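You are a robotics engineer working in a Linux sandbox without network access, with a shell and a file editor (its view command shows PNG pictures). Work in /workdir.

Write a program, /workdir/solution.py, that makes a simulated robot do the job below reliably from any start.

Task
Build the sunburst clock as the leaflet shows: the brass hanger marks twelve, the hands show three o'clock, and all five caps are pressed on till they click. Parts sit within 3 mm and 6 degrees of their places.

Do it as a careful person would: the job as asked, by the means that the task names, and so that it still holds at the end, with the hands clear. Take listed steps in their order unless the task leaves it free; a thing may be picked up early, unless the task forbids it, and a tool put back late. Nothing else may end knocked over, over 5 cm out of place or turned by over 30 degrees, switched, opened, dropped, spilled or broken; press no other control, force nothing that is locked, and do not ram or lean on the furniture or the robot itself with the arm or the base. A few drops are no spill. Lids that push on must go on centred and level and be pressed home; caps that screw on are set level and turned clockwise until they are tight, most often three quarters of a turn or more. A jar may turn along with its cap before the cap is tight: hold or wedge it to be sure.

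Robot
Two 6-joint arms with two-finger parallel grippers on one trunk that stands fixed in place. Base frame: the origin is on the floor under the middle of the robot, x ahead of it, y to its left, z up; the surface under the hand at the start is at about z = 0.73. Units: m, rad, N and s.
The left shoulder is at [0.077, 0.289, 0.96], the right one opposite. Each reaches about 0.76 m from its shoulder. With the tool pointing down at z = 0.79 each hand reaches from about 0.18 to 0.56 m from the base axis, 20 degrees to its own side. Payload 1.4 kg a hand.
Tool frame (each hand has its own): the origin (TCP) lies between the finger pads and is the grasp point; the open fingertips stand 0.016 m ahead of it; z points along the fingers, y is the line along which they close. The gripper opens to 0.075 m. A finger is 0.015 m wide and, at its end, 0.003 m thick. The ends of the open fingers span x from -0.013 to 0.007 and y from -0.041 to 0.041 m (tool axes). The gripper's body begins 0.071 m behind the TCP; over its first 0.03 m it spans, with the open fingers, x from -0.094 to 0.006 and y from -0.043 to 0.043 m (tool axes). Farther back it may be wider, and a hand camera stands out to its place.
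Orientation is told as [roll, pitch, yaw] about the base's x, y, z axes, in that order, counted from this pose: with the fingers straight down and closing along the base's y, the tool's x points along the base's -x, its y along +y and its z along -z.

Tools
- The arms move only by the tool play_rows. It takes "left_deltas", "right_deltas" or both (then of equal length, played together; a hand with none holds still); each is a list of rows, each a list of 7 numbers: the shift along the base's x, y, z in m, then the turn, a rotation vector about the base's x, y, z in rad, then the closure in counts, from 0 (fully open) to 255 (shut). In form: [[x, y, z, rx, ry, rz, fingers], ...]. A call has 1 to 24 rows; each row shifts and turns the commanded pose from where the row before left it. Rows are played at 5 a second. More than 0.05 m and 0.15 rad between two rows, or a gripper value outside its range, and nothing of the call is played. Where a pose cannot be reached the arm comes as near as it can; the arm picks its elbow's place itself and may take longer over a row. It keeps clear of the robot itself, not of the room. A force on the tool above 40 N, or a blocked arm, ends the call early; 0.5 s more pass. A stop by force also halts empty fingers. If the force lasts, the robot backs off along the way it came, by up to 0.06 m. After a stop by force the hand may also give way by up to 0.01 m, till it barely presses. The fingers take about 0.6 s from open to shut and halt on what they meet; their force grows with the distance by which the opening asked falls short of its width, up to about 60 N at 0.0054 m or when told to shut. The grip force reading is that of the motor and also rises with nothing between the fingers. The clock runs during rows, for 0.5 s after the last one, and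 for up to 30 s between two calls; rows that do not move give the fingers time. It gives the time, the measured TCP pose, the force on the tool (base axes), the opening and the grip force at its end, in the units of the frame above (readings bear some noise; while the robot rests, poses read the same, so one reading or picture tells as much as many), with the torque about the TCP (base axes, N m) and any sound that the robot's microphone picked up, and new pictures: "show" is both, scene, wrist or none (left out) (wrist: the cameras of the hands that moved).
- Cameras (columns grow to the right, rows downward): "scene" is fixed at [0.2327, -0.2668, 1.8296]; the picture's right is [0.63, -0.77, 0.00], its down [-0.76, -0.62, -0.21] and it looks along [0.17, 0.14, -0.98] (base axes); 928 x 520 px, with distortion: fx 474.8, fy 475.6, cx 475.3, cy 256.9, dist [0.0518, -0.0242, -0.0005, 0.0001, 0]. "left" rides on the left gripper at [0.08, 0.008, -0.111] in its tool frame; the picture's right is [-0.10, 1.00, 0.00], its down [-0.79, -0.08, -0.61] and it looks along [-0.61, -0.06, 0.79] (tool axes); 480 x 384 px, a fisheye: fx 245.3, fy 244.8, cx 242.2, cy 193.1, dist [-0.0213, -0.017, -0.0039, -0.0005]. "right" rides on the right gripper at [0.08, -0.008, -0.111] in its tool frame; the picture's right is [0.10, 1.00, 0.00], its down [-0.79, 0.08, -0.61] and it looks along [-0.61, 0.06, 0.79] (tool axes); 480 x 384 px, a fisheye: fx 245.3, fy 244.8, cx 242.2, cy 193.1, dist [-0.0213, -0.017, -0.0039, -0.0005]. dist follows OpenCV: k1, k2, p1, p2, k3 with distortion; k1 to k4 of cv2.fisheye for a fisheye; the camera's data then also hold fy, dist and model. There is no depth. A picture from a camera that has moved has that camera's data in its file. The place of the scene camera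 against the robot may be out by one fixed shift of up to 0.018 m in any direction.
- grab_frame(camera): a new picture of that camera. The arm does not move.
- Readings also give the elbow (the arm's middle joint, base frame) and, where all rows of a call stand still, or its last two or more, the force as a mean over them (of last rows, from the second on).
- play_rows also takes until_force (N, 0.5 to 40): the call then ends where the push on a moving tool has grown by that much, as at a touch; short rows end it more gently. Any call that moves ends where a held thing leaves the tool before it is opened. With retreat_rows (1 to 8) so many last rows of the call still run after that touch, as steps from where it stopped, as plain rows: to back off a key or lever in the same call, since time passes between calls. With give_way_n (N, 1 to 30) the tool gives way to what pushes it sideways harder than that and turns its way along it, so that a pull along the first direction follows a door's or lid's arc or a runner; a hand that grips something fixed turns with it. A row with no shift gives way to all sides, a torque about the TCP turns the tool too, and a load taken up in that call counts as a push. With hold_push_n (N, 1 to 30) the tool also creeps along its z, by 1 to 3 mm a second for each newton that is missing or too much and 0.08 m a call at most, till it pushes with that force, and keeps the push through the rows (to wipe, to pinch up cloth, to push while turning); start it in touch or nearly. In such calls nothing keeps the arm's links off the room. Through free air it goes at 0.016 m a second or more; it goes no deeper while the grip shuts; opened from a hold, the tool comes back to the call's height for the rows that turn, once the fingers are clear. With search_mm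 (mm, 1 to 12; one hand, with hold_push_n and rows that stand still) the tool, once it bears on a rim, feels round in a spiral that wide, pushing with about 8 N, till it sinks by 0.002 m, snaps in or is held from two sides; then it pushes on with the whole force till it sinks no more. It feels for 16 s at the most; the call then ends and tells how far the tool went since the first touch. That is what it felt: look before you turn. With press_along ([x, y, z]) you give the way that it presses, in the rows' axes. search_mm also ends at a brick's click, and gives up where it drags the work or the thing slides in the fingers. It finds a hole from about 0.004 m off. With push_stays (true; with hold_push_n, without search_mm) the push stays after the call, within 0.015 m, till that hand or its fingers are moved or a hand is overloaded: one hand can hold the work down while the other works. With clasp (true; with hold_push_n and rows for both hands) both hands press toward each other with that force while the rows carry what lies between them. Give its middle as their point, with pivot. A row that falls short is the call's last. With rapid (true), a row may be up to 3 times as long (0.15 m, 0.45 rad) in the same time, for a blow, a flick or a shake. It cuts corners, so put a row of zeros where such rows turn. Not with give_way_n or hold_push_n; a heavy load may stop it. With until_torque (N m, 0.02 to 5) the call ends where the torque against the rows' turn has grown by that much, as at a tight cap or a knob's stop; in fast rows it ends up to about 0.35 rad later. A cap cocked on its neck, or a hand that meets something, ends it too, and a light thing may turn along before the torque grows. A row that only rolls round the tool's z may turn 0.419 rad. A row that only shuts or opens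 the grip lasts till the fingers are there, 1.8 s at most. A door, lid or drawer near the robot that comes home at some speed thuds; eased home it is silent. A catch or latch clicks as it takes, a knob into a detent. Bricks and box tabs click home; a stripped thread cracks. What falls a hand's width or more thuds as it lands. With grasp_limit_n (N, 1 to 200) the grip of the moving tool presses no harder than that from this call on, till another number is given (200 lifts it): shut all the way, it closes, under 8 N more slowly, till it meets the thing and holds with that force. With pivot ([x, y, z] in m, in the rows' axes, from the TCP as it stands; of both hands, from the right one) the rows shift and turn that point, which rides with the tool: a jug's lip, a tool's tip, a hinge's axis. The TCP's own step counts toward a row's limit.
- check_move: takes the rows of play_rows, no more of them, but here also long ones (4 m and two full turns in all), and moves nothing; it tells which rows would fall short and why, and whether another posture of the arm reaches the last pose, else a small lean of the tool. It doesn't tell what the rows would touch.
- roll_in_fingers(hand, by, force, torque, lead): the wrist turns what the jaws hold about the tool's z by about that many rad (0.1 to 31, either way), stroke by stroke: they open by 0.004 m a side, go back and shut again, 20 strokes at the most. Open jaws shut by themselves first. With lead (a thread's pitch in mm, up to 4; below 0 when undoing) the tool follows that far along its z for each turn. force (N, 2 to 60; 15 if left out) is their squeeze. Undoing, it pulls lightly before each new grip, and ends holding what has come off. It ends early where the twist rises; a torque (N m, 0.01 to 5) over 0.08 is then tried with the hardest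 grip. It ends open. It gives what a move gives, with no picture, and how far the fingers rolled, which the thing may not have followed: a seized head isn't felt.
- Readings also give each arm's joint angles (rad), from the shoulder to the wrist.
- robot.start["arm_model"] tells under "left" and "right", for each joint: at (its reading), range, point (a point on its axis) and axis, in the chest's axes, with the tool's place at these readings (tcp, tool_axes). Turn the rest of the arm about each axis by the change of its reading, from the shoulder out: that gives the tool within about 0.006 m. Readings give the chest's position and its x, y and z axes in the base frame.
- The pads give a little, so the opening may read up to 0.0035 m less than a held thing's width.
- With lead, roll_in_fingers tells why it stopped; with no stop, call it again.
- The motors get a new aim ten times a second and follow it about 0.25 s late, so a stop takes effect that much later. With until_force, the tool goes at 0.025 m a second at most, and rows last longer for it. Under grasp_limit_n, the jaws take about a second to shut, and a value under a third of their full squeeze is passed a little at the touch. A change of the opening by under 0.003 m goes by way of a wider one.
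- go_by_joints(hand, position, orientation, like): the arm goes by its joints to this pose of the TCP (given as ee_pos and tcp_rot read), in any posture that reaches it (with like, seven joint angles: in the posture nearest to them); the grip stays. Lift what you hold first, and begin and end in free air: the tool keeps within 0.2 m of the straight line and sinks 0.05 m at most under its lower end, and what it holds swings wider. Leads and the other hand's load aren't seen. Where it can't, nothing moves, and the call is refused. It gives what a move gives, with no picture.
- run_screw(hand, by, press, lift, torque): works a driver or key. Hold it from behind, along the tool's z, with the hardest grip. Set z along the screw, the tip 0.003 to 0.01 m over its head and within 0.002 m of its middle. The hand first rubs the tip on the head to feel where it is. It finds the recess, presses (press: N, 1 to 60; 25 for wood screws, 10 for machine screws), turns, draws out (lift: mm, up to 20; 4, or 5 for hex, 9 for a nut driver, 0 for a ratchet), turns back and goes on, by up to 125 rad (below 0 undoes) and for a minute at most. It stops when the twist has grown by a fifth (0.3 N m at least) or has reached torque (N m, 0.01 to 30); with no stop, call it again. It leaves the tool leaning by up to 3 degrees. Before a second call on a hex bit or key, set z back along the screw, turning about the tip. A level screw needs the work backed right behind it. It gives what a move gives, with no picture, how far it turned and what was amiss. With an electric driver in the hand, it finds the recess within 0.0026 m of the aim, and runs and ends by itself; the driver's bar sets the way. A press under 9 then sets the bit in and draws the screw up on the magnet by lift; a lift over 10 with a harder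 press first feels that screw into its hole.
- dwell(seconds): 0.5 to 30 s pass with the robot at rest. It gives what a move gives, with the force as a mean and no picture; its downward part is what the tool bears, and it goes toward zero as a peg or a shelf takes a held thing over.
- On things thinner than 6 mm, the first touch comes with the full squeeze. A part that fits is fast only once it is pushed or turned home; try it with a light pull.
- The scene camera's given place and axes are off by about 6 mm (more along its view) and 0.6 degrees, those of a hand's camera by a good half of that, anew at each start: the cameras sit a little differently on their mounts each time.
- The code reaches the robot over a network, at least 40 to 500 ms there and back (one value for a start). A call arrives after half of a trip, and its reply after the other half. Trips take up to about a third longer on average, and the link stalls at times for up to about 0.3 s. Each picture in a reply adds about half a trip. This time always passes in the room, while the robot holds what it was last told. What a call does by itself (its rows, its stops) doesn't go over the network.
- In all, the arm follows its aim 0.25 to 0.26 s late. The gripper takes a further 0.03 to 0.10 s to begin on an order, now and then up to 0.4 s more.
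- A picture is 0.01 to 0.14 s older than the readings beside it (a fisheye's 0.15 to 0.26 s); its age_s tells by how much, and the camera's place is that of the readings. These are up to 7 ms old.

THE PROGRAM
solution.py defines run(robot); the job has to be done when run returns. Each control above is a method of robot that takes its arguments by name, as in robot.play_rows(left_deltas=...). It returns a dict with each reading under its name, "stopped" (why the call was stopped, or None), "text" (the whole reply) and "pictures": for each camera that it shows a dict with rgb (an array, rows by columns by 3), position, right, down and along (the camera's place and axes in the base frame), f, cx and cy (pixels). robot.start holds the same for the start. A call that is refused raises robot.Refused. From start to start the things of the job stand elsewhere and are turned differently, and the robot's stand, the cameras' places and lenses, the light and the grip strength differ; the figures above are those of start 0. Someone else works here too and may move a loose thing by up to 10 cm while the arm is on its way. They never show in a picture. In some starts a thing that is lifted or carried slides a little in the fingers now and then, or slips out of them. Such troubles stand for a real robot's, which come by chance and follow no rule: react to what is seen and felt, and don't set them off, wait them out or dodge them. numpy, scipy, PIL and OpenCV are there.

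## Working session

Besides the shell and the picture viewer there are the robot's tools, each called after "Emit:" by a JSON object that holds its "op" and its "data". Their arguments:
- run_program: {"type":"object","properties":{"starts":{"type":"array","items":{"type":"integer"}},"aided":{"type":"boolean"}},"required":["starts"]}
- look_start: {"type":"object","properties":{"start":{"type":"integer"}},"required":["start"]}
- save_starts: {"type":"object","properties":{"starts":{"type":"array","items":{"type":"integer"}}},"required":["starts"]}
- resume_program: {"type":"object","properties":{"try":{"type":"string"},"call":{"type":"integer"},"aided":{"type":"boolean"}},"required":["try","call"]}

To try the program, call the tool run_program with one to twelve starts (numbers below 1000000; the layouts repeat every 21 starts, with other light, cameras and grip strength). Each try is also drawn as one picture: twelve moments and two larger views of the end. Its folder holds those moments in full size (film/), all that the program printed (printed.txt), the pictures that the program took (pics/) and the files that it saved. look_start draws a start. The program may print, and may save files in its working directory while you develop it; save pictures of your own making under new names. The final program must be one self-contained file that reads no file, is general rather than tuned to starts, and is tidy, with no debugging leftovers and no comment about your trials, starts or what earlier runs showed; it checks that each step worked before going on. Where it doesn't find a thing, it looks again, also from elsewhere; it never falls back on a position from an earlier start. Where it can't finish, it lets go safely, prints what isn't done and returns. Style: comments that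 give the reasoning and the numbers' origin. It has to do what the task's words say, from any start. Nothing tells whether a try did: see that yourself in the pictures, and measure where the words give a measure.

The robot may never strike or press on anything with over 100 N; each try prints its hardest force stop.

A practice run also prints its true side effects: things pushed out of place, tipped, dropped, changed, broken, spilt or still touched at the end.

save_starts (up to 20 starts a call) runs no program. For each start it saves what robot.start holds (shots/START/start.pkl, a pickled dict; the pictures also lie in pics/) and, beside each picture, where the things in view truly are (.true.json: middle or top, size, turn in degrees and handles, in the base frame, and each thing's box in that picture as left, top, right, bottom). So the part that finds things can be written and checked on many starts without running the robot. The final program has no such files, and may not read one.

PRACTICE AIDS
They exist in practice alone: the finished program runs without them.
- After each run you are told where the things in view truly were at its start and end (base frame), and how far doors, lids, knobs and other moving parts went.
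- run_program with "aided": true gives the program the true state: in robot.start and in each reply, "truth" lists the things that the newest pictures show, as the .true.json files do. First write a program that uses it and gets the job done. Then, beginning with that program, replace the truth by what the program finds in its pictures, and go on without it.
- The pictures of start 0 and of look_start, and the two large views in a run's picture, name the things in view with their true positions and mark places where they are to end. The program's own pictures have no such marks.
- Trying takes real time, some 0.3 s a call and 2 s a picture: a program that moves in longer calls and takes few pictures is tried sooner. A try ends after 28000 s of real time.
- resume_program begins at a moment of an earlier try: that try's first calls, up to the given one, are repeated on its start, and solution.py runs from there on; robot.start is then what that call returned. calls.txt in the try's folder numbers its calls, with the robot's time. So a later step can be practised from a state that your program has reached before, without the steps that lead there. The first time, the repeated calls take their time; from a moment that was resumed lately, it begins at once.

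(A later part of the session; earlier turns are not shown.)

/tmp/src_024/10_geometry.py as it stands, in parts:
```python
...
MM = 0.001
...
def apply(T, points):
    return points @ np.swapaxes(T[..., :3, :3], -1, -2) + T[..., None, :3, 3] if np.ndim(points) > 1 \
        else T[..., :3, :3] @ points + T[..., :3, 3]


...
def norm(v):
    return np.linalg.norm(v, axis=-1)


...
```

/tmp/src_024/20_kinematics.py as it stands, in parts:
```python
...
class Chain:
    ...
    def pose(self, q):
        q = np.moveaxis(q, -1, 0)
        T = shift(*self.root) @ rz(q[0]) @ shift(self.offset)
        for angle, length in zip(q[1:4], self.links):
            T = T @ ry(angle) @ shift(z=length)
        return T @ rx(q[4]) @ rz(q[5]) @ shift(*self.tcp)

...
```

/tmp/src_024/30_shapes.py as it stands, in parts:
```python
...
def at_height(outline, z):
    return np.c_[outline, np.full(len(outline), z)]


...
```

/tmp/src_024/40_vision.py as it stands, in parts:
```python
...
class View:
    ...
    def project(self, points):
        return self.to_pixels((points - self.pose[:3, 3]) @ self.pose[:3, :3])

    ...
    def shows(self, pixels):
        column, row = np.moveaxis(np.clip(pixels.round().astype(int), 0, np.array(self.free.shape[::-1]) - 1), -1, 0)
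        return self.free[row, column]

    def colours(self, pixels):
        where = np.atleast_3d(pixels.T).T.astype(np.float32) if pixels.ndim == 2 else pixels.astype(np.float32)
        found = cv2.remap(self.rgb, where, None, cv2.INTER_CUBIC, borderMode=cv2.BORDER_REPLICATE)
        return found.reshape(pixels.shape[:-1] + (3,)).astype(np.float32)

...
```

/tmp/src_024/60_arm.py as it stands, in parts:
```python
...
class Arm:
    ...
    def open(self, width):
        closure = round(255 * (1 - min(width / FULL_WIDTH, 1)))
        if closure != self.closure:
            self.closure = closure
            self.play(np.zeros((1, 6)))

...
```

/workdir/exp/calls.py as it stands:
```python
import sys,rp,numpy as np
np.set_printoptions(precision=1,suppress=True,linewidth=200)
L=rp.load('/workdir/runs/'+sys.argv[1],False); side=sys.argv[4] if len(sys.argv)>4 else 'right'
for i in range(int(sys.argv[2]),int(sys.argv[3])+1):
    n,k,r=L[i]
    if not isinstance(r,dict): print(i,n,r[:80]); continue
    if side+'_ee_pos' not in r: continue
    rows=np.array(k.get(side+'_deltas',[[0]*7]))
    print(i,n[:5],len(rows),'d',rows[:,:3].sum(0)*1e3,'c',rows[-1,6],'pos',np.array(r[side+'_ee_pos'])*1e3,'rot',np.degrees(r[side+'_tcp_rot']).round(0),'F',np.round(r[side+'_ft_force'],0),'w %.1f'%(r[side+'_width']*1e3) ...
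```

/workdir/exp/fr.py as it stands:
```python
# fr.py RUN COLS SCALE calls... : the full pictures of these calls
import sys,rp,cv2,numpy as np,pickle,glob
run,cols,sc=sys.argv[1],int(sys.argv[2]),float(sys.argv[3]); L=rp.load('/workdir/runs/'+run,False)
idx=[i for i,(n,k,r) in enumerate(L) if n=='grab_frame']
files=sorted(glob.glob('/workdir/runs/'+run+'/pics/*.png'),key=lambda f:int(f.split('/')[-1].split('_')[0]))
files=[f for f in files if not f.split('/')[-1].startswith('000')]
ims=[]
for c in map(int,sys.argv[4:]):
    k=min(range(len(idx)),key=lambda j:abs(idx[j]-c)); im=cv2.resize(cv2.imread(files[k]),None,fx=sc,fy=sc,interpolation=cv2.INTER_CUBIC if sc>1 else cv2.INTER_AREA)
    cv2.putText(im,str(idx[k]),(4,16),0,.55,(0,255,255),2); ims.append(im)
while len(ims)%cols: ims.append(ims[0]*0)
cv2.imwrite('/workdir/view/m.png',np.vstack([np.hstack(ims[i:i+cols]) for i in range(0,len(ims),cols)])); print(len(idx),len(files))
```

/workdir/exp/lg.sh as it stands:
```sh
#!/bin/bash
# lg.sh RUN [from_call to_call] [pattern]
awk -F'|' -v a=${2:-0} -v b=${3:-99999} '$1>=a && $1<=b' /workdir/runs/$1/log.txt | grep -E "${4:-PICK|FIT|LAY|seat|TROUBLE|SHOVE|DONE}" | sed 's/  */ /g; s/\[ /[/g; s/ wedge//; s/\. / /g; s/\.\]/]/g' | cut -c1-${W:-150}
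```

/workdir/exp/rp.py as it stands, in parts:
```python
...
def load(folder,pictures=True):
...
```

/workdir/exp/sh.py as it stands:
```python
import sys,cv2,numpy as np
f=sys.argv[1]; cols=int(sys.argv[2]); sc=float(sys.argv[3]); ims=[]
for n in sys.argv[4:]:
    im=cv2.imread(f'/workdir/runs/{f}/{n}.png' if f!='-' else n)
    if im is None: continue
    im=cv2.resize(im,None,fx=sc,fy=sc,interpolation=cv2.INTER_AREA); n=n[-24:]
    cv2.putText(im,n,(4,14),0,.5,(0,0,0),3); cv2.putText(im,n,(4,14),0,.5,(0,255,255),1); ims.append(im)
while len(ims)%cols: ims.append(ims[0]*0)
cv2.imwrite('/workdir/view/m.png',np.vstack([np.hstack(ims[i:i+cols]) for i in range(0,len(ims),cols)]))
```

```bash
cd /workdir; for s in 210 211 212 213 214 215 216 217 218 219 220 221; do echo -n "$s "; grep -h "calibrated right" runs/024_start$s/log.txt | sed 's/.*\] \[/[/' | cut -c1-110; done; for s in 210 211 212 213 214 215 216 217 218 219 220 221; do echo "$s $(grep -c 'look None' runs/024_start$s/log.txt) / $(grep -c 'look ' runs/024_start$s/log.txt)"; done; grep -n "DONE minute" runs/024_start218/log.txt
```

```text
210 [0.7 0.7 0.6 0.7 0.7 0.7 0.5 0.  0.5 0.6 0.7 0.7 0.7]
211 [0.7 0.7 0.6 0.7 0.6 0.6 0.5 0.  0.5 0.6 0.7 0.7 0.6]
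212 [0.6 0.7 0.5 0.7 0.6 0.6 0.5 0.  0.5 0.4 0.6 0.6 0.6]
213 [0.8 0.7 0.6 0.8 0.7 0.7 0.8 0.  0.7 0.7 0.7 0.7 0.7]
214 [0.7 0.7 0.6 0.7 0.6 0.6 0.6 0.  0.4 0.6 0.6 0.6 0.6]
215 [0.7 0.7 0.6 0.7 0.6 0.7 0.6 0.  0.5 0.6 0.7 0.7 0.7]
216 [0.7 0.7 0.7 0.8 0.7 0.7 0.7 0.  0.6 0.7 0.7 0.7 0.7]
217 [0.7 0.7 0.7 0.8 0.7 0.7 0.7 0.  0.7 0.7 0.7 0.7 0.7]
218 [0.7 0.6 0.6 0.7 0.6 0.6 0.5 0.  0.5 0.6 0.6 0.6 0.6]
219 [0.7 0.7 0.7 0.8 0.6 0.7 0.5 0.  0.6 0.7 0.7 0.7 0.7]
220 [0.7 0.7 0.6 0.7 0.6 0.7 0.7 0.4 0.6 0.7 0.7 0.7 0.7]
221 [0.7 0.7 0.6 0.8 0.7 0.7 0.7 0.  0.6 0.7 0.7 0.7 0.7]
210 3 / 157
211 56 / 171
212 11 / 160
213 1 / 149
214 109 / 327
215 8 / 213
216 1 / 172
217 1 / 152
218 48 / 282
219 12 / 179
220 1 / 170
221 5 / 163
1400:1116|1912 DONE minute hand on the arbor [ 1.5  0.  -1.6  0.2 -0.9 -1.1]
```

```bash
cd /workdir; cat src/70_grasps.py
```

```text
# ---------------------------------------------------------------- grasps

def gripper_points():
    """Points on the gripper's outside: x, y, z, the share of the opening that adds to y, and the room asked for."""
    depths = np.array([16, 12, 8, 4.4, -3, -10, -16, -23, -31, -40, -47, -54]) * MM
    front, inner, outer = (np.interp(-depths, -FINGER[:, 0], FINGER[:, k]) for k in (1, 2, 3))
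    room = np.interp(-depths, [-0.005, 0.03], [1.2 * MM, 6 * MM])
    finger = [np.c_[x, side * y, depths, np.full(12, side / 2), room] for side in (1, -1)
              for x, y in ((front, inner), (front, outer), (np.full(12, FINGER_BACK), outer), (front / 2 + 0.003, outer))]
    body = [(x, y, z, 0, 0.008) for x in np.linspace(-0.094, 0.006, 5) for y in (-0.043, 0, 0.043) for z in (-0.071, -0.11)]
    ball = [(x, y, np.cos(angle)) for angle in np.array([35, 65, 95]) * DEG for x, y in circle(np.sin(angle), 8)] + [(0, 0, 1)]
    camera = [(*np.array([0.083, 0, -0.116]) + 0.028 * np.array(point), 0, 0.004) for point in ball]
    bracket = [(x, y, -0.1, 0, 0.02) for x in (0.025, 0.045) for y in (-0.012, 0.012)]
    return np.vstack(finger + [body, camera, bracket])


GRIPPER = gripper_points()


def lowest_point(tool, width):
    local = GRIPPER[:, :3] + np.multiply.outer(width, GRIPPER[:, 3])[..., None] * (0, 1, 0)
    return apply(tool, local)[..., 2].min(-1)


class Obstacles:
    """A map of heights, widened by 2 mm for the fingertips and by 8 mm for the rest of the gripper."""

    def __init__(self, heights):
        self.near, self.wider, self.far = (cv2.dilate(heights, disc(by * MM)) for by in (2, 4, 8))

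    def room(self, tools, width, tips=None):
        """Height to spare under the gripper at each pose of the tool."""
        local = GRIPPER[:, :3] + np.multiply.outer(width, GRIPPER[:, 3])[..., None] * (0, 1, 0)
        points = apply(tools, local)
        at = cells(points)
        below = np.where(GRIPPER[:, 2] > 0, (self.near if tips is None else tips)[at], self.far[at])
        return (points[..., 2] - below - GRIPPER[:, 4]).min(-1)


def pinch(lean, side=0.0):
    """The tool with the middle of its fingertips at the origin, closing along y and leaning towards x."""
    return rx(side) @ ry(-lean) @ DOWN @ shift(-MM, 0, -FINGER_TIP)


def tipped(in_hand):
    """A held part's orientation once the tool has gone from one end of its lean to the other, by up to 79 degrees."""
    leans_out = inverse(in_hand)[2, 0] < 0
    return pinch((-34 if leans_out else 45) * DEG) @ in_hand


Grasps = namedtuple("Grasps", "pose width fine cost")
LEANS = (-26, -15, -11, -7, -4, 0, 4, 7, 11, 15, 22, 28, 34, 40, 45)
GROUNDED = 1.5  # mm; a grasp planned this low is made with the fingertips resting on the ground, so that height errors don't count


def grasp_table(kind):
    """Ways to hold a part: the tool's pose in its frame, the width held, whether the part can be fitted so, a cost."""
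    # Each way: where along the part, the fingertips' height, the turn against the part (degrees), fine, cost.
    if kind in WEDGES:
        # Maple and walnut are taken near their top, so that the fingers stay above their neighbours on the clock.
        ways = [(-7, z, 0, True, cost) for z, cost in ([(5, 0)] if kind is PADAUK else [(8, 0), (6.7, 0.3)]) + [(10, 0.5)]]
        # Gripped askew by 30 degrees, a wedge jams between the pads' slanted edges and is squeezed out.
        ways += [(x, z, turn, False, abs(x + 4) / 40 + (z > GROUNDED) + (turn / 20) ** 2) for x in (5, -4, -14, -26)
                 for z in (GROUNDED, 6) for turn in (0, 10, -10, 20, -20)]
    elif kind in HANDS:
        # Turned further than 30 degrees the fingers come over the blade, which is 2 mm high.
        ways = [(0, 3 if abs(turn) < 40 else 4.5, turn, abs(turn) < 40, abs(turn) / 40) for turn in range(-75, 91, 15)]
    elif kind is LYING_CAP:
        ways = [(0, GROUNDED, turn, turn == 0, abs(turn) / 20) for turn in (0, 20, -20, 70, -70, 90)]
    elif kind is UPTURNED_CAP:
        ways = [(0, GROUNDED, 0, True, 0)]
    else:
        ways = [(0, 3.2, 0, True, 0), (0, GROUNDED, 0, False, 0)]
    pad = np.array([(x, 0, z) for z in np.arange(16, -11, -0.5) * MM
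                    for x in np.linspace(np.interp(z, FINGER[::-1, 0], FINGER[::-1, 1]), FINGER_BACK, 17)])
    rows = []
    for (x, z, turn, fine, cost), flip, lean in product(ways, [0] if kind.is_round else [0, 180], LEANS):
        if abs(lean) in (4, 11) and not (fine and kind in WEDGES):
            continue
        frame = shift(x * MM) @ rz((turn + flip) * DEG)
        touching = apply(pinch(lean * DEG), pad)
        lift = z * MM - touching[:, 2].min()
        touching = (touching + (0, 0, lift))[touching[:, 2] + lift < kind.height]
        # The pads, which may lean, are set with the middle of what touches at the chosen place.
        along = (touching[:, 0].min() + touching[:, 0].max()) / 2 * (kind in WEDGES or kind is kind.upright and abs(lean) > 25)
        solid = apply(inverse(frame), kind.tops[kind.tops[:, 2] > z * MM])
        across = solid[abs(solid[:, 0]) < np.ptp(touching[:, 0]) / 2, 1]
        width = np.ptp(across) + MM
        # A wedge is pinched only where the pads end towards its wide end. Held by less than 3 mm there, it is squeezed out.
        outward = touching[:, 0] * np.cos(flip * DEG)
        shortfall = max(0, 4.4 - (kind.height - touching[outward > outward.max() - 5 * MM, 2].min()) / MM) * (kind in WEDGES)
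        for side in (0,) if fine and kind in WEDGES else (0, -10, 10):
            pose = frame @ shift(-along, (across.min() + across.max()) / 2, lift + (width / 2 + 0.002) * abs(np.sin(side * DEG))) \
                @ pinch(lean * DEG, side * DEG)
            depth = kind.height - touching[abs(touching[:, 0] - along) < 3 * MM, 2].min(initial=1) - width * abs(np.sin(side * DEG))
            if kind is kind.upright:
                # A shallow grip, or one that has to press, holds only with the fingers nearly upright.
                most = 15 if fine and kind in (*INLAYS, CAP) else 30
                suits, price = abs(lean) <= most, (lean / 45) ** 2 if z == GROUNDED else (lean / 30) ** 2 + 1.5 * (abs(lean) == most)
            else:
                # Tipped by 70 degrees or less, a cap comes to rest on its shoulder or falls back.
                suits = not -25 < lean < 35 and tipped(inverse(pose))[2, :3] @ kind.crown > kind.crown[2] + 0.5
                price = 2 * (suits and lean < 45)
            if width < FULL_WIDTH - 8 * MM and depth > 2 * MM and shortfall < 1.4:
                price += cost + abs(side) / 7 + max(2 * shortfall, 4 - depth / MM)
                # Fingers that lean far lose a wedge unless they take it level and near its middle;
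                # from its point's side they also have to be low and straight.
                price += 4 * (kind in WEDGES and lean > 30 and (x < -10 or side != 0 or flip == 0 and (z > GROUNDED or abs(turn) > 10)))
                rows.append((pose, width, fine and side == 0 and suits, price))
    return Grasps(*map(np.array, zip(*rows)))


def is_grounded(grasp, width):
    return lowest_point(grasp, width) < (GROUNDED + 0.7) * MM


def turned(kind, pose):
    """The poses at which a part looks the same."""
    return pose @ rz(np.arange(0, 360, 15) * DEG if kind.is_round else np.zeros(1))


def effort(arm, tools, rise, care=0.3):
    """A cost for reaching poses of the tool and for rising from them. It grows towards the joints' limits and the trunk,
    and, by the care that the work needs, as the elbow stretches: the tool's height then scatters more and more."""
    q = arm.joints(tools)
    margin = np.minimum(arm.chain.margin(q), arm.chain.margin(arm.joints(shift(z=rise) @ tools)))
    # The robot keeps the camera and the gripper's body 0.18 m ahead of its middle, and the camera off the forearm.
    ends = apply(tools, np.array([(0.09, 0, -0.111), (-0.1, 0, -0.09)]))
    margin = np.minimum(margin, 5 * np.maximum(ends[..., 0] - 0.195, abs(ends[..., 1]) - 0.36).min(-1))
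    margin = np.minimum(margin, 2.8 - q[..., 2] + q[..., 3])
    scatter = (0.6 / np.sin(np.clip(q[..., 2], 0.2, np.pi / 2))) ** 4
    folded = 8 * np.maximum(q[..., 2] - 2.2, 0)  # the forearm nears the trunk
    return np.where(margin > 0.02, 0.08 / (np.maximum(margin, 0) + 0.03) + np.minimum(care * scatter, 6) + folded, np.inf)


def pick_costs(arm, poses, grasps, obstacles):
    """For each way of holding a part and each of its equal poses: the cost of picking it so, and the opening to come with."""
    tools = poses @ grasps.pose[:, None]
    grounded = is_grounded(grasps.pose, grasps.width)[:, None]
    cost = effort(arm, tools, 15 * MM, np.where(grounded, 0.1, np.where(grasps.fine[:, None], 1.5, 0.3))) + grasps.cost[:, None]
    ok = np.isfinite(cost)
    tools[..., 2, 3] += 2 * MM * grounded  # the ground is no obstacle to these, even if the part seems a little lower than it is
    tools, width = tools[ok], np.broadcast_to(grasps.width[:, None], ok.shape)[ok]
    extra, opening = np.full(len(tools), np.inf), np.zeros(cost.shape)
    closes = obstacles.room(tools, width) > 0
    # A wide opening and room beside the fingers forgive more.
    for gap, tips, price in ((3.5 * MM, obstacles.near, 1.6), (3.5 * MM, obstacles.wider, 0.8), (7 * MM, obstacles.wider, 0)):
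        wide = np.minimum(width + 2 * gap, FULL_WIDTH)
        fits = closes & (obstacles.room(tools, wide, tips) > 0)
        extra[fits] = price
        opening[ok] = np.where(fits, wide, opening[ok])
    cost[ok] += extra
    return cost, opening


def place_costs(arm, poses, in_hand, width, obstacles, rise, care):
    """The cost of leaving a part at poses (second axis), for each way it is held (first axis)."""
    tools = poses @ inverse(in_hand)[:, None]
    cost = effort(arm, tools, rise, care)
    ok = np.isfinite(cost)
    width = np.broadcast_to(np.reshape(width, (-1, 1)), ok.shape)[ok]
    cost[ok] += np.where(np.minimum(obstacles.room(tools[ok], width), obstacles.room(tools[ok], width + 8 * MM)) > 0, 0, np.inf)
    return cost


def shoves(kind):
    """Ways to shove a part, in its frame: the point of its outline that is pushed, the direction, and its poses at every 5 mm."""
    ways = [(kind.middle, shift(*step), 27) for step in circle(5 * MM, 16)]
    # Pushed near one end, a wedge turns about the other.
    ways += [(np.array([x, 0]), shift(pivot) @ rz(sign * 5 * MM / (x - pivot)) @ shift(-pivot), 16)
             for x, pivot in np.array([(-42, 17), (8, -60)]) * MM for sign in (1, -1) if kind in WEDGES]
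    for start, step, count in ways:
        direction = unit(apply(step, np.r_[start, 0])[:2] - start)
        line = start - np.arange(80)[:, None] * MM * direction
        yield line[kind.shape.top(line) > 0][-1], direction, np.array([np.linalg.matrix_power(step, n) for n in range(count)])


def touch_poses(arm, point):
    """Poses at which the shut fingertips touch a level surface at a point, with a cost that grows with their lean."""
    lean, roll = np.array(list(product(range(0, 60, 5), range(-90, 91, 30)))).T * DEG
    outward = point[:2] - arm.chain.root[:2]
    tools = rz(np.arctan2(outward[1], outward[0])) @ ry(-lean) @ rz(roll) @ DOWN
    tips = apply(tools, GRIPPER[GRIPPER[:, 2] == GRIPPER[:, 2].max(), :3])
    lowest = np.exp(-(tips[..., 2:] - tips[..., 2:].min(1, keepdims=True)) / (0.3 * MM))
    return shift(*(point - (tips * lowest).sum(1) / lowest.sum(1)).T) @ tools, (lean / 0.7) ** 2
```

```bash
cd /workdir; W=150 exp/lg.sh 024_start218 1116 1400 "PICK\|SHOVE\|TROUB\|seen\|found cap\|fits\|gripped\|LAY\|behind" | head -70
```

```text
(no output)
```

```bash
cd /workdir; W=150 exp/lg.sh 024_start218 1116 1400 "PICK|SHOVE|TROUB|seen|found cap|fits|gripped|LAY|behind" | head -70
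```

```text
1116|1912 SHOVE cap [330.8 -176.8 744.8] left risk inf gain 13.56 [0 -30 0] 11.0 lean 25.0 0.72
1123|1931 seen cap 0.64 [-0.9 -0.8 0.3 0.2 -0 0 ]
1125|1937 behind [-5.4 0 -8.1]
1125|1937 behind [-5.4 0 -8.1]
1128|1941 seen cap 0.21 [-2 -1.6 -0.1 0.5 0.3 -0 ]
1128|1941 found cap [381.2 -178.1 788.3] 0.48 True
1128|1941 found cap [374.1 -108 755.8] 0.26 False
1128|1941 found cap [360.8 -150.7 771.7] 0.23 False
1128|1941 found cap [356.5 -180.9 774.7] 0.04 False
1133|1955 found cap [333.6 -203.5 751 ] 0.55 False
1133|1955 found cap [484.8 -179.2 794.2] 0.0 False
1133|1955 found cap [503 -72.7 763.5] 0.0 False
1135|1959 found cap [327.6 -205.2 744.9] 0.18 False
1135|1959 found cap [519.7 -189.5 801.1] 0.18 False
1139|1969 found cap [360.6 -130 762.9] 0.26 False
1139|1969 found cap [349.4 -152.2 763.3] 0.26 False
1139|1969 found cap [390.9 -107.1 774.3] 0.14 False
1139|1969 found cap [329 -197.9 748.3] 0.12 False
1139|1969 found cap [365.5 -261.5 762.2] 0.0 False
1139|1969 found cap [333.6 -203.5 751 ] 0.37 False
1139|1969 found cap [519.7 -189.5 801.1] 0.09 False
1139|1969 PICK cap [333.6 -203.5 751 ] left cost 5.15 risk 1.15 lean 34.0 turn -75.0 z 1.5 w 13.0 27.0
1142|1977 seen cap 0.28 [1.2 -1 2.6 -19.7 47.5 -8.8]
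1142|1977 found cap [364.1 -124.4 763 ] 0.26 False
1142|1977 found cap [360.3 -132 763 ] 0.22 False
1142|1977 found cap [379.4 -170.2 784.2] 0.07 False
1142|1977 found cap [338.9 -202.3 755.9] 0.0 False
1142|1977 found cap [362.6 -247.7 763.3] 0.0 False
1147|1992 found cap [333.5 -202.7 755.7] 0.49 False
1147|1992 found cap [521 -191.7 801.2] 0.2 False
1149|1996 found cap [333.5 -203.5 755.6] 0.54 False
1149|1996 found cap [368 -238.1 775 ] 0.1 False
1149|1996 found cap [500 -70.7 761.4] 0.0 False
1151|1999 found cap [522.1 -190.8 801 ] 0.26 False
1151|1999 found cap [333.8 -202.1 749.9] 0.2 False
1151|1999 found cap [561.8 -192.5 780 ] 0.11 False
1151|1999 found cap [538.7 -203.9 783.9] 0.0 False
1151|1999 found cap [521 -191.7 801.2] 0.23 False
1151|1999 found cap [333.8 -202.1 749.9] 0.17 False
1151|1999 found cap [561.8 -192.5 780 ] 0.06 False
1151|1999 found cap [538.7 -203.9 783.9] 0.0 False
1153|2003 found cap [337.8 -202 756 ] 0.08 False
1153|2003 found cap [367.6 -238.2 774.6] 0.05 False
1155|2006 found cap [453.8 -265 789.9] 0.59 True
1155|2006 found cap [338.4 -203.7 756 ] 0.09 False
1157|2010 found cap [454.9 -264.2 790.9] 0.73 True
1157|2010 found cap [521.6 -190.4 801 ] 0.21 False
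1157|2010 found cap [330.2 -201.2 750.2] 0.02 False
1157|2010 found cap [561.4 -188.4 784.1] 0.0 False
1159|2015 found cap [574.1 -187.5 771.7] 0.52 False
1159|2015 found cap [346.5 -198.1 744.9] 0.28 False
1159|2015 found cap [573.4 -180.5 771.7] 0.12 False
1159|2015 found cap [541.3 -199.2 795.5] 0.0 True
1161|2022 found cap [660 237.4 736 ] 0.26 False
1161|2022 found cap [338.9 -192.9 755.9] 0.25 False
1161|2022 found cap [454.8 -177.9 808.1] 0.05 False
1163|2025 found cap [451.8 -270.2 789.8] 0.65 True
1163|2025 found cap [330.4 -205.2 751.8] 0.61 False
1163|2025 found cap [583.9 -161 755.8] 0.02 False
1163|2025 found cap [538.3 -195.5 796.4] 0.0 True
1163|2025 found cap [498.1 -71 762.2] 0.0 False
1163|2025 PICK cap [330.4 -205.2 751.8] right cost 7.35 risk 3.35 lean 17.96 turn 45.0 z 1.44 w 13.0 27.0
1166|2031 seen cap 0.36 [3.2 3.2 0 0 0 0 ]
1166|2031 no longer fits
1166|2031 PICK cap [333.6 -202 751.8] left cost 7.27 risk 2.57 lean 45.0 turn 75.0 z 1.5 w 13.0 20.0
1170|2043 TROUBLE the left arm stopped: out of reach
1175|2048 PICK cap [333.6 -202 751.8] left cost 7.3 risk 3.3 lean 45.0 turn -90.0 z 1.5 w 13.0 20.0
1176|2050 TROUBLE the left arm stopped: out of reach
1181|2055 PICK cap [333.6 -202 751.8] left cost 7.52 risk 3.52 lean 45.0 turn 60.0 z 1.5 w 13.0 20.0
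1182|2057 TROUBLE the left arm stopped: out of reach
```

```bash
cd /workdir/exp; OMP_NUM_THREADS=1 python3 fr.py 024_start218 3 1.0 1123 1128 1133 1142 1149 1166; cp ../view/m.png ../view/m1.png; python3 sh.py - 4 0.7 ../runs/024_start218/s/11{23,28,42,66}_seen.jpg; cat ../runs/024_start218/printed.txt | tail -5; python3 calls.py 024_start218 1166 1172 left
```

```text
303 303
the left arm stopped: out of reach
the left arm stopped: out of reach
the fingers missed the cap
Not done: cap on the arbor
cpu 129
1167 play_ 1 d [0. 0. 0.] c 0 pos [279.4 457.5 930.3] rot [ 0.  0. 38.] F [2. 0. 0.] w 27.3  
1168 go_by 1 d [0. 0. 0.] c 0 pos [279.5 457.3 930.2] rot [ 0.  0. 38.] F [-3. -2. -1.] w 27.3  
1169 play_ 24 d [  84.2 -638.7 -109. ] c 163.0 pos [ 366.4 -179.5  824.3] rot [ 57. -15. -81.] F [-0. -2.  0.] w 27.3  
1170 play_ 8 d [-55.6 -39.1 -58.4] c 163.0 pos [ 310.4 -218.4  803.6] rot [ 60. -15. -88.] F [-1. 11.  2.] w 27.3  
1171 play_ 5 d [-15.7  32.4  30. ] c 163.0 pos [ 295.5 -183.6  821.4] rot [ 60. -14. -88.] F [ 0. -9. -3.] w 27.3  
1172 go_by 1 d [0. 0. 0.] c 0 pos [ 295.8 -181.9  819.9] rot [ 60. -13. -88.] F [0. 2. 1.] w 27.3  
```

View /workdir/view/m1.png

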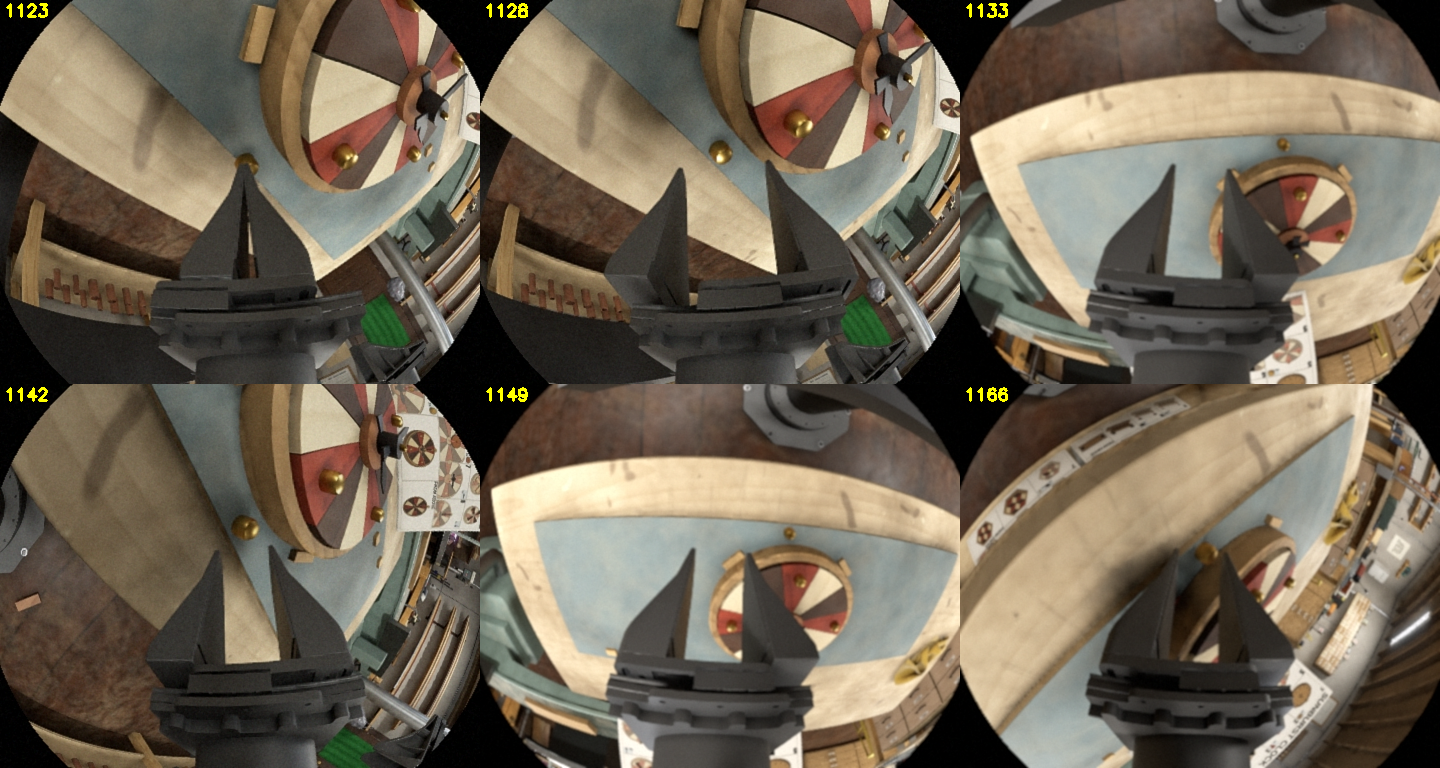

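View /workdir/view/m.png

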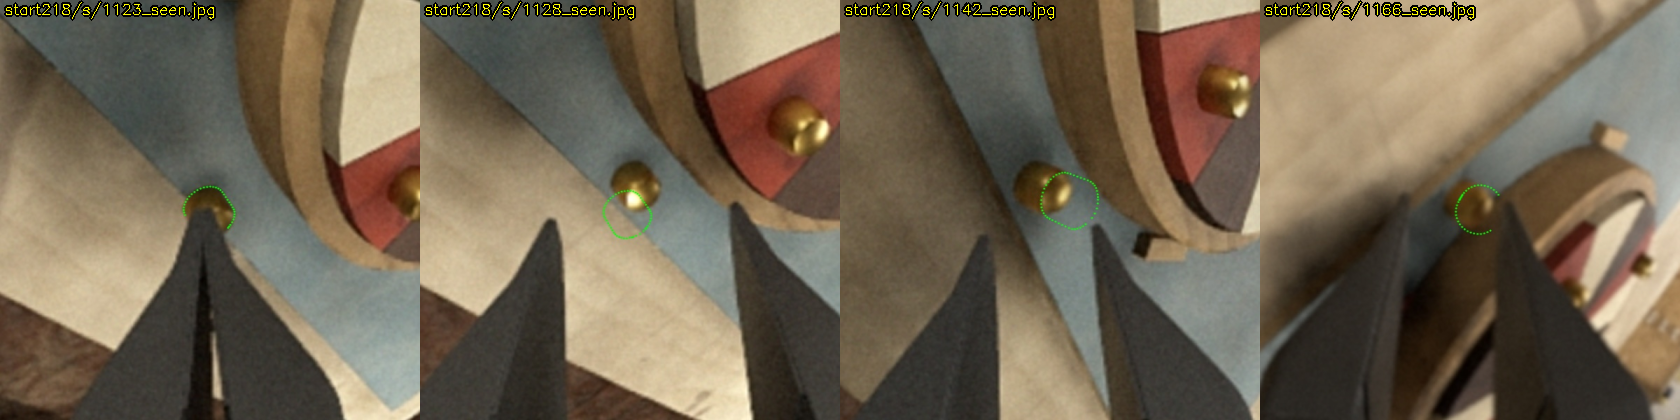

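```bash
cd /workdir; cat exp/sv.py; cat src/35_models.py; cat exp/rp.py | head -50
```

```text
# survey regression against the truth; sv.py [runs]
from dv import *
import solution as S, glob, multiprocessing as mp
cv2.setNumThreads(1)
def name(t):
    n=t['name']
    return [k for k in KINDS if k.name.split()[0] in n.replace('clock cap','cap')][0]
def world(run):
    board,views,truth=pickle.load(open(f'/tmp/sv/{run}.pkl','rb')); W=World(board); W.learn_surroundings(views); return W,views,truth
def one(run):
    t0=time.process_time(); W,views,truth=world(run); W.search(views,0.35); out=[]; used=set(); low=[]
    centre=lambda p: apply(p.pose,np.r_[(p.kind.corners[:,:2].max(0)+p.kind.corners[:,:2].min(0))/2,p.kind.height/2])
    pairs=[(np.array(t['centre']),centre(p)) for t in truth if 'wedge' in t['name'] for p in W.parts if p.kind is name(t) and norm(centre(p)-t['centre'])<.03]
    a,b=np.array(pairs).transpose(1,0,2); x=least_squares(lambda x:(apply(shift(x[0],x[1])@rz(x[2]),a)-b)[:,:2].ravel(),np.zeros(3),loss='cauchy',f_scale=.002).x; A=shift(x[0],x[1])@rz(x[2])
    for t in truth:
        try: k=name(t)
        except IndexError: continue
        c=apply(A,np.array(t['centre'])); cand=[(norm(centre(p)-c),i) for i,p in enumerate(W.parts) if p.kind.upright is k]
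        d,i=min(cand,default=(1,0))
        if d>0.03: out.append('MISS %s(%d,%d)'%(k.name[:6],c[0]*1e3,c[1]*1e3)); continue
        used.add(i); p=W.parts[i]; dz=(p.middle[2]-c[2])*1e3
        if d>0.006 or abs(dz)>3.2 or (not k.is_round and abs(wrap(heading(p.pose)-t['yaw']*DEG))>8*DEG): out.append('off %s(%d,%d) d%d dz%d q%.2f'%(p.kind.name[:6],c[0]*1e3,c[1]*1e3,d*1e3,dz,p.quality))
        elif p.quality<.5: low.append('%s%.2f'%(k.name[:3],p.quality))
    for i,p in enumerate(W.parts):
        if i not in used and p.kind.upright is not CAP: out.append('PHANTOM %s(%d,%d)q%.2f'%(p.kind.name[:6],*p.middle[:2]*1e3,p.quality))
    caps=' '.join('%s(%d,%d)%.2f'%(p.kind.name[0].replace('c',''),*p.middle[:2]*1e3,p.quality) for p in sorted(W.parts,key=lambda p:p.middle[1]) if p.kind.upright is CAP)
    return '%-12s %s | %s | %s'%(run[1:].replace('start',''),'; '.join(out),' '.join(low),caps)
if __name__=='__main__':
    runs=sys.argv[1:] or sorted((os.path.basename(f)[:-4] for f in glob.glob('/tmp/sv/*.pkl')),key=lambda r:int(r.split('start')[1])%21)
    with mp.Pool(2) as P:
        for l in P.imap(one,runs): print(l,flush=True)


# ---------------------------------------------------------------- the kit and the gripper
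# Sizes were measured from pictures. Heights on the base count from the top of the board that it stands on;
# the frame of a part has its origin at the part's underside.

TABLE = 0.730
BOARD_TOP = TABLE + 9 * MM
BOARD_LOW, BOARD_HIGH = np.array([-137.7, -399.5]) * MM, np.array([160.8, 399.5]) * MM  # corners, from the base's middle
BASE_RADIUS, RIM_RADIUS = 111.7 * MM, 101.1 * MM  # the rim's outer and inner side
FLOOR, RIM_TOP, SHORT_PIN, TALL_PIN, ARBOR_TOP = np.array([22.0, 26.8, 27.3, 40.3, 68.4]) * MM
DIAL = 35.6 * MM  # where a finger meets the top of a wedge that is in its place
PIN_CIRCLE = 80 * MM
WEDGE_TIP, WEDGE_END, WEDGE_GAP, WEDGE_THICK = np.array([16.6, 99.6, 0.33, 13.05]) * MM


def rectangle(low, high):
    return np.array([low, (high[0], low[1]), high, (low[0], high[1])])


def hour_frame(hour):
    """In the base's frame x points to twelve, and the hours run clockwise."""
    return rz(-hour * np.pi / 6)


def wedge_half_width(radius):
    return radius * np.tan(np.pi / 12) - WEDGE_GAP


def wedge_shape():
    """A twelfth of the dial along x, with its origin at the pin hole."""
    arc = np.linspace(-1, 1, 9) * (np.pi / 12 - WEDGE_GAP / WEDGE_END)
    tip = wedge_half_width(WEDGE_TIP)
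    outline = np.vstack([(WEDGE_TIP, -tip), WEDGE_END * np.c_[np.cos(arc), np.sin(arc)], (WEDGE_TIP, tip)])
    return prism(outline - (PIN_CIRCLE, 0), 0, WEDGE_THICK)


def hand_shape(widest, half_width, tip):
    """A clock hand along x (sizes in mm): the hub, and the blade and the tail at the hub's foot."""
    blade = prism(np.array([(10.4, -3.3), (widest, -half_width), (tip, 0), (widest, half_width), (10.4, 3.3)]) * MM, 0, 2 * MM)
    tail = prism(np.array([(-26, -6), (-10.4, -3.8), (-10.4, 3.8), (-26, 6)]) * MM, 0, 2 * MM)
    return lathe([(11, 0), (11, 9)], 24) + bore(3.1, 9) + blade + tail


def base_shape():
    rings = lathe([(111.7, 0), (111.7, 26.8), (101.1, 26.8), (101.1, 21)], 96, 8 * MM, solid=False)
    rings = Shape(rings.edges, [np.vstack([at_height(circle(BASE_RADIUS, 24), z) for z in (0, FLOOR - 2 * MM)])])
    return rings + lathe([(14.7, 21), (14.7, 32.2)], 24, 4 * MM) + lathe([(2.7, 32.2), (2.7, 68.4)], 12, 3 * MM)


def pins_shape():
    pins = [lathe([(2.5, FLOOR / MM), (2.5, (SHORT_PIN if hour % 3 else TALL_PIN) / MM)], 10, 4 * MM, solid=False)
            .moved(hour_frame(hour) @ shift(PIN_CIRCLE)) for hour in range(12)]
    return sum(pins[1:], pins[0])


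class Kind:
    """A kind of part in one posture. Its tint is that of its top against the board's, with the tint's spread:
    log red/green, log blue/green and log brightness. `upright` is the same part the right way up, and
    `crown` the direction in which that one's top points here."""

    def __init__(self, name, count, shape, tint, is_round=False, upright=None, crown=(0, 0, 1)):
        self.name, self.count, self.shape, self.tint, self.is_round = name, count, shape, tint, is_round
        self.upright, self.crown, self.postures = upright or self, np.array(crown), []
        self.upright.postures.append(self)
        self.corners = np.vstack(shape.solids)
        self.height = self.corners[:, 2].max()
        grid = np.mgrid[-72:73:1.5, -30:31:1.5].reshape(2, -1).T * MM
        self.footprint = grid[shape.top(grid) > 0]
        self.tops = np.c_[self.footprint, shape.top(self.footprint)]
        self.middle = np.average(self.footprint, 0, self.tops[:, 2])
        self.radius = norm(self.footprint - self.middle).max()


PADAUK = Kind("padauk wedge", 4, wedge_shape() + bore(3, WEDGE_THICK / MM), ((0.70, -0.16, -0.5), (0.1, 0.06, 0.35)))
MAPLE = Kind("maple wedge", 4, wedge_shape(), ((0.10, -0.13, 0.47), (0.035, 0.04, 0.14)))
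WALNUT = Kind("walnut wedge", 4, wedge_shape(), ((0.27, -0.14, -0.6), (0.055, 0.06, 0.25)))
ROSETTE = Kind("rosette", 1, lathe([(25, 1), (25, 8.2)], 48, 3 * MM) + bore(3.1, 8.2),
               ((0.44, -0.34, -0.2), (0.05, 0.06, 0.2)), is_round=True)
HOUR_HAND = Kind("hour hand", 1, hand_shape(36, 6.5, 52), ((0.06, 0.03, -0.85), (0.05, 0.06, 0.3)))
MINUTE_HAND = Kind("minute hand", 1, hand_shape(54, 4.5, 71), HOUR_HAND.tint)
CAP = Kind("cap", 5, lathe([(7.3, 0), (7.3, 8.5), (5, 10.7), (0.5, 11.8)], 20, 1.5 * MM),
           ((0.31, -0.72, -0.45), (0.09, 0.2, 0.4)), is_round=True)
UPTURNED_CAP = Kind("upturned cap", 0, CAP.shape.moved(shift(z=CAP.height) @ ry(np.pi)) + bore(3, CAP.height / MM),
                    CAP.tint, is_round=True, upright=CAP, crown=(0, 0, -1))
LYING_CAP = Kind("lying cap", 0, CAP.shape.moved(shift(-CAP.height / 2, 0, 7.3 * MM) @ ry(np.pi / 2)),
                 CAP.tint, upright=CAP, crown=(1, 0, 0))
WEDGES, HANDS = [PADAUK, MAPLE, WALNUT], [HOUR_HAND, MINUTE_HAND]
INLAYS = [MAPLE, WALNUT]  # they go onto short pins, between wedges that are in their places
KINDS = WEDGES + [ROSETTE] + HANDS + [CAP]
BLOCK = 7 * MM  # the hands are delivered on blocks of this height


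def board_shape():
    edges = prism(rectangle(BOARD_LOW, BOARD_HIGH), TABLE - BOARD_TOP, 0, 10 * MM).edges
    return Shape(edges[edges[:, 2] > -MM], [])


# A finger in the tool's frame, in mm: z, front edge x, inner face and outer face y (from the opening's edge).
FINGER = np.array([(16, -5.2, 0.15, 2.5), (4.4, -15.8, 0.15, 4.7), (-10, -28.7, 0.9, 7.2), (-22.6, -42, 2.2, 12.2),
                   (-40, -70, 2.6, 19.6), (-54, -96, 2.4, 24), (-63, -96, 2.4, 23)]) * MM
FINGER_BACK = 7 * MM
FINGER_TIP = FINGER[0, 0]


def finger_rings(width, side):
    rings = [at_height(rectangle((front, width / 2 + inner), (FINGER_BACK, width / 2 + outer)), z)
             for z, front, inner, outer in FINGER[::-1]]
    return np.array(rings)[:, ::side] * (1, side, 1)


def fingertips_shape(width):
    """Only the outline of the fingers' ends: against the table it is sharp in any light."""
    edges = np.vstack([loft(finger_rings(width, side), 1.5 * MM).edges for side in (1, -1)])
    edges[:, 12] = 0
    return Shape(edges[edges[:, 2] > -30 * MM], [])
import pickle,glob,cv2,numpy as np,os
def load(folder,pictures=True):
    L=[]; f=open(folder+'/log.pkl','rb')
    while True:
        try: L.append(pickle.load(f))
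        except EOFError: break
    if pictures:
        files=sorted(glob.glob(folder+'/pics/*.png')); by={}
        for n in files:
            im=cv2.imread(n)[:,:,::-1].copy(); by[int(im.sum())]=(im,n)
        for _,_,r in L:
            if isinstance(r,dict):
                for p in r['pictures'].values(): p['rgb'],p['file']=by.get(p['rgb'],(None,None))
    return L
class End(BaseException): pass
class Replay:
    class Refused(Exception): pass
    def __init__(s,folder):
        s.L=load(folder); s.start=s.L[0][2]; s.calls=0; s.truth=s.start.get('truth'); s.clock=0
    def __getattr__(s,name):
        def call(**kw):
            s.calls+=1
            if s.calls>=len(s.L): raise End('log ends')
            n,k,r=s.L[s.calls]
            if n!=name or ('show' in k)!=('show' in kw): raise End(f'call {s.calls}: {name} {list(kw)} but log has {n} {list(k)}')
            if isinstance(r,str): raise s.Refused(r)
            s.truth=r.get('truth') or s.truth; s.clock=r.get('clock',s.clock)
            return r
        return call
```

```bash
cd /workdir/exp; cat dv.py | head -30; ls /tmp/sv | wc -l; cat > cl1.py <<'E'
from dv import *
import glob
runs=sorted((os.path.basename(f)[:-4] for f in glob.glob('/tmp/sv/*.pkl')),key=lambda r:int(r.split('start')[1])%21)
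seen=set(); ims=[]; acc=[]
for run in runs:
    lay=int(run.split('start')[1])%21
    if lay in seen: continue
    seen.add(lay)
    board,views,truth=pickle.load(open(f'/tmp/sv/{run}.pkl','rb'))
    g=np.stack(np.mgrid[150:-150:-.75,150:-150:-.75],-1)*MM
    pts=apply(board,at_height(g.reshape(-1,2),0.010)).reshape(400,400,3)
    col=np.zeros((400,400,3),np.float32); tot=np.full((400,400),1e-9,np.float32)
    for v in views:
        sight=v.pose[:3,3]-pts; px=v.project(pts); st=sight[...,2]/norm(sight)
        w=v.shows(px)*(st>.45)*st**16/norm(sight)**4
        col+=w[...,None]*v.colours(px)/v.white; tot+=w
    im=np.clip(col/tot[...,None]*130,0,255).astype(np.uint8)[:,:,::-1].copy(); acc.append(im.copy())
    cv2.putText(im,str(lay),(4,16),0,.6,(0,255,255),2); ims.append(cv2.resize(im,(260,260),interpolation=cv2.INTER_AREA))
med=np.median(acc,0).astype(np.uint8); cv2.imwrite('/workdir/view/med.png',cv2.resize(med,None,fx=2.5,fy=2.5,interpolation=cv2.INTER_CUBIC))
while len(ims)%7: ims.append(ims[0]*0)
cv2.imwrite('/workdir/view/m.png',np.vstack([np.hstack(ims[i:i+7]) for i in range(0,len(ims),7)]))
E
OMP_NUM_THREADS=1 python3 cl1.py
```

```text
import sys,os; sys.path[:0]=['/workdir','/workdir/exp']
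from solution import *
import rp,pickle,time
np.set_printoptions(precision=2,suppress=True,linewidth=190)
def reading(d,side):
    r=d[side+'_tcp_rot']; return shift(*d[side+'_ee_pos'])@rz(r[2])@ry(r[1])@rx(r[0])@DOWN
def campose(p):
    u,_,vt=np.linalg.svd(np.array([p['right'],p['down'],p['along']],float).T); T=shift(*p['position']); T[:3,:3]=u@vt; return T
def draw(view,items,sc=3,mask=True,blockers=(),gamma=1):
    im=cv2.resize(np.ascontiguousarray(view.rgb[:,:,::-1]),None,fx=sc,fy=sc,interpolation=cv2.INTER_CUBIC)
    if gamma!=1: im=(255*(im/255.)**gamma).astype(np.uint8)
    if mask:
        m=cv2.resize(view.free.astype(np.uint8),None,fx=sc,fy=sc,interpolation=cv2.INTER_NEAREST)
        im[m!=cv2.erode(m,np.ones((3,3)))]=(255,0,255)
    for sh,T in items:
        for u in view.outline(sh,T,blockers)[1]: cv2.circle(im,tuple(np.round(((u+.5)*sc-.5)*8).astype(int).tolist()),7,(0,255,0),-1,cv2.LINE_AA,3)
    return im
def crop(im,view,point,half,sc):
    u=(view.project(np.array(point))*sc).astype(int); im=cv2.copyMakeBorder(im,half,half,half,half,0); u=np.clip(u,0,[im.shape[1]-2*half,im.shape[0]-2*half])
    return im[u[1]:u[1]+2*half,u[0]:u[0]+2*half].copy()
def sheet(name,ims,cols):
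    ims=list(ims)
    while len(ims)%cols: ims.append(ims[0]*0)
    cv2.imwrite('/workdir/view/'+name+'.png',np.vstack([np.hstack(ims[i:i+cols]) for i in range(0,len(ims),cols)]))
def label(im,t):
    cv2.putText(im,str(t),(4,14),0,.5,(0,0,0),3); cv2.putText(im,str(t),(4,14),0,.5,(0,255,255),1); return im
LM=board_shape()+base_shape()+pins_shape()
np.set_printoptions(precision=2,suppress=True,linewidth=190)
def views(folder,side='right',n0=6):
    L=rp.load('/workdir/runs/'+folder); st=L[0][2]
42
```

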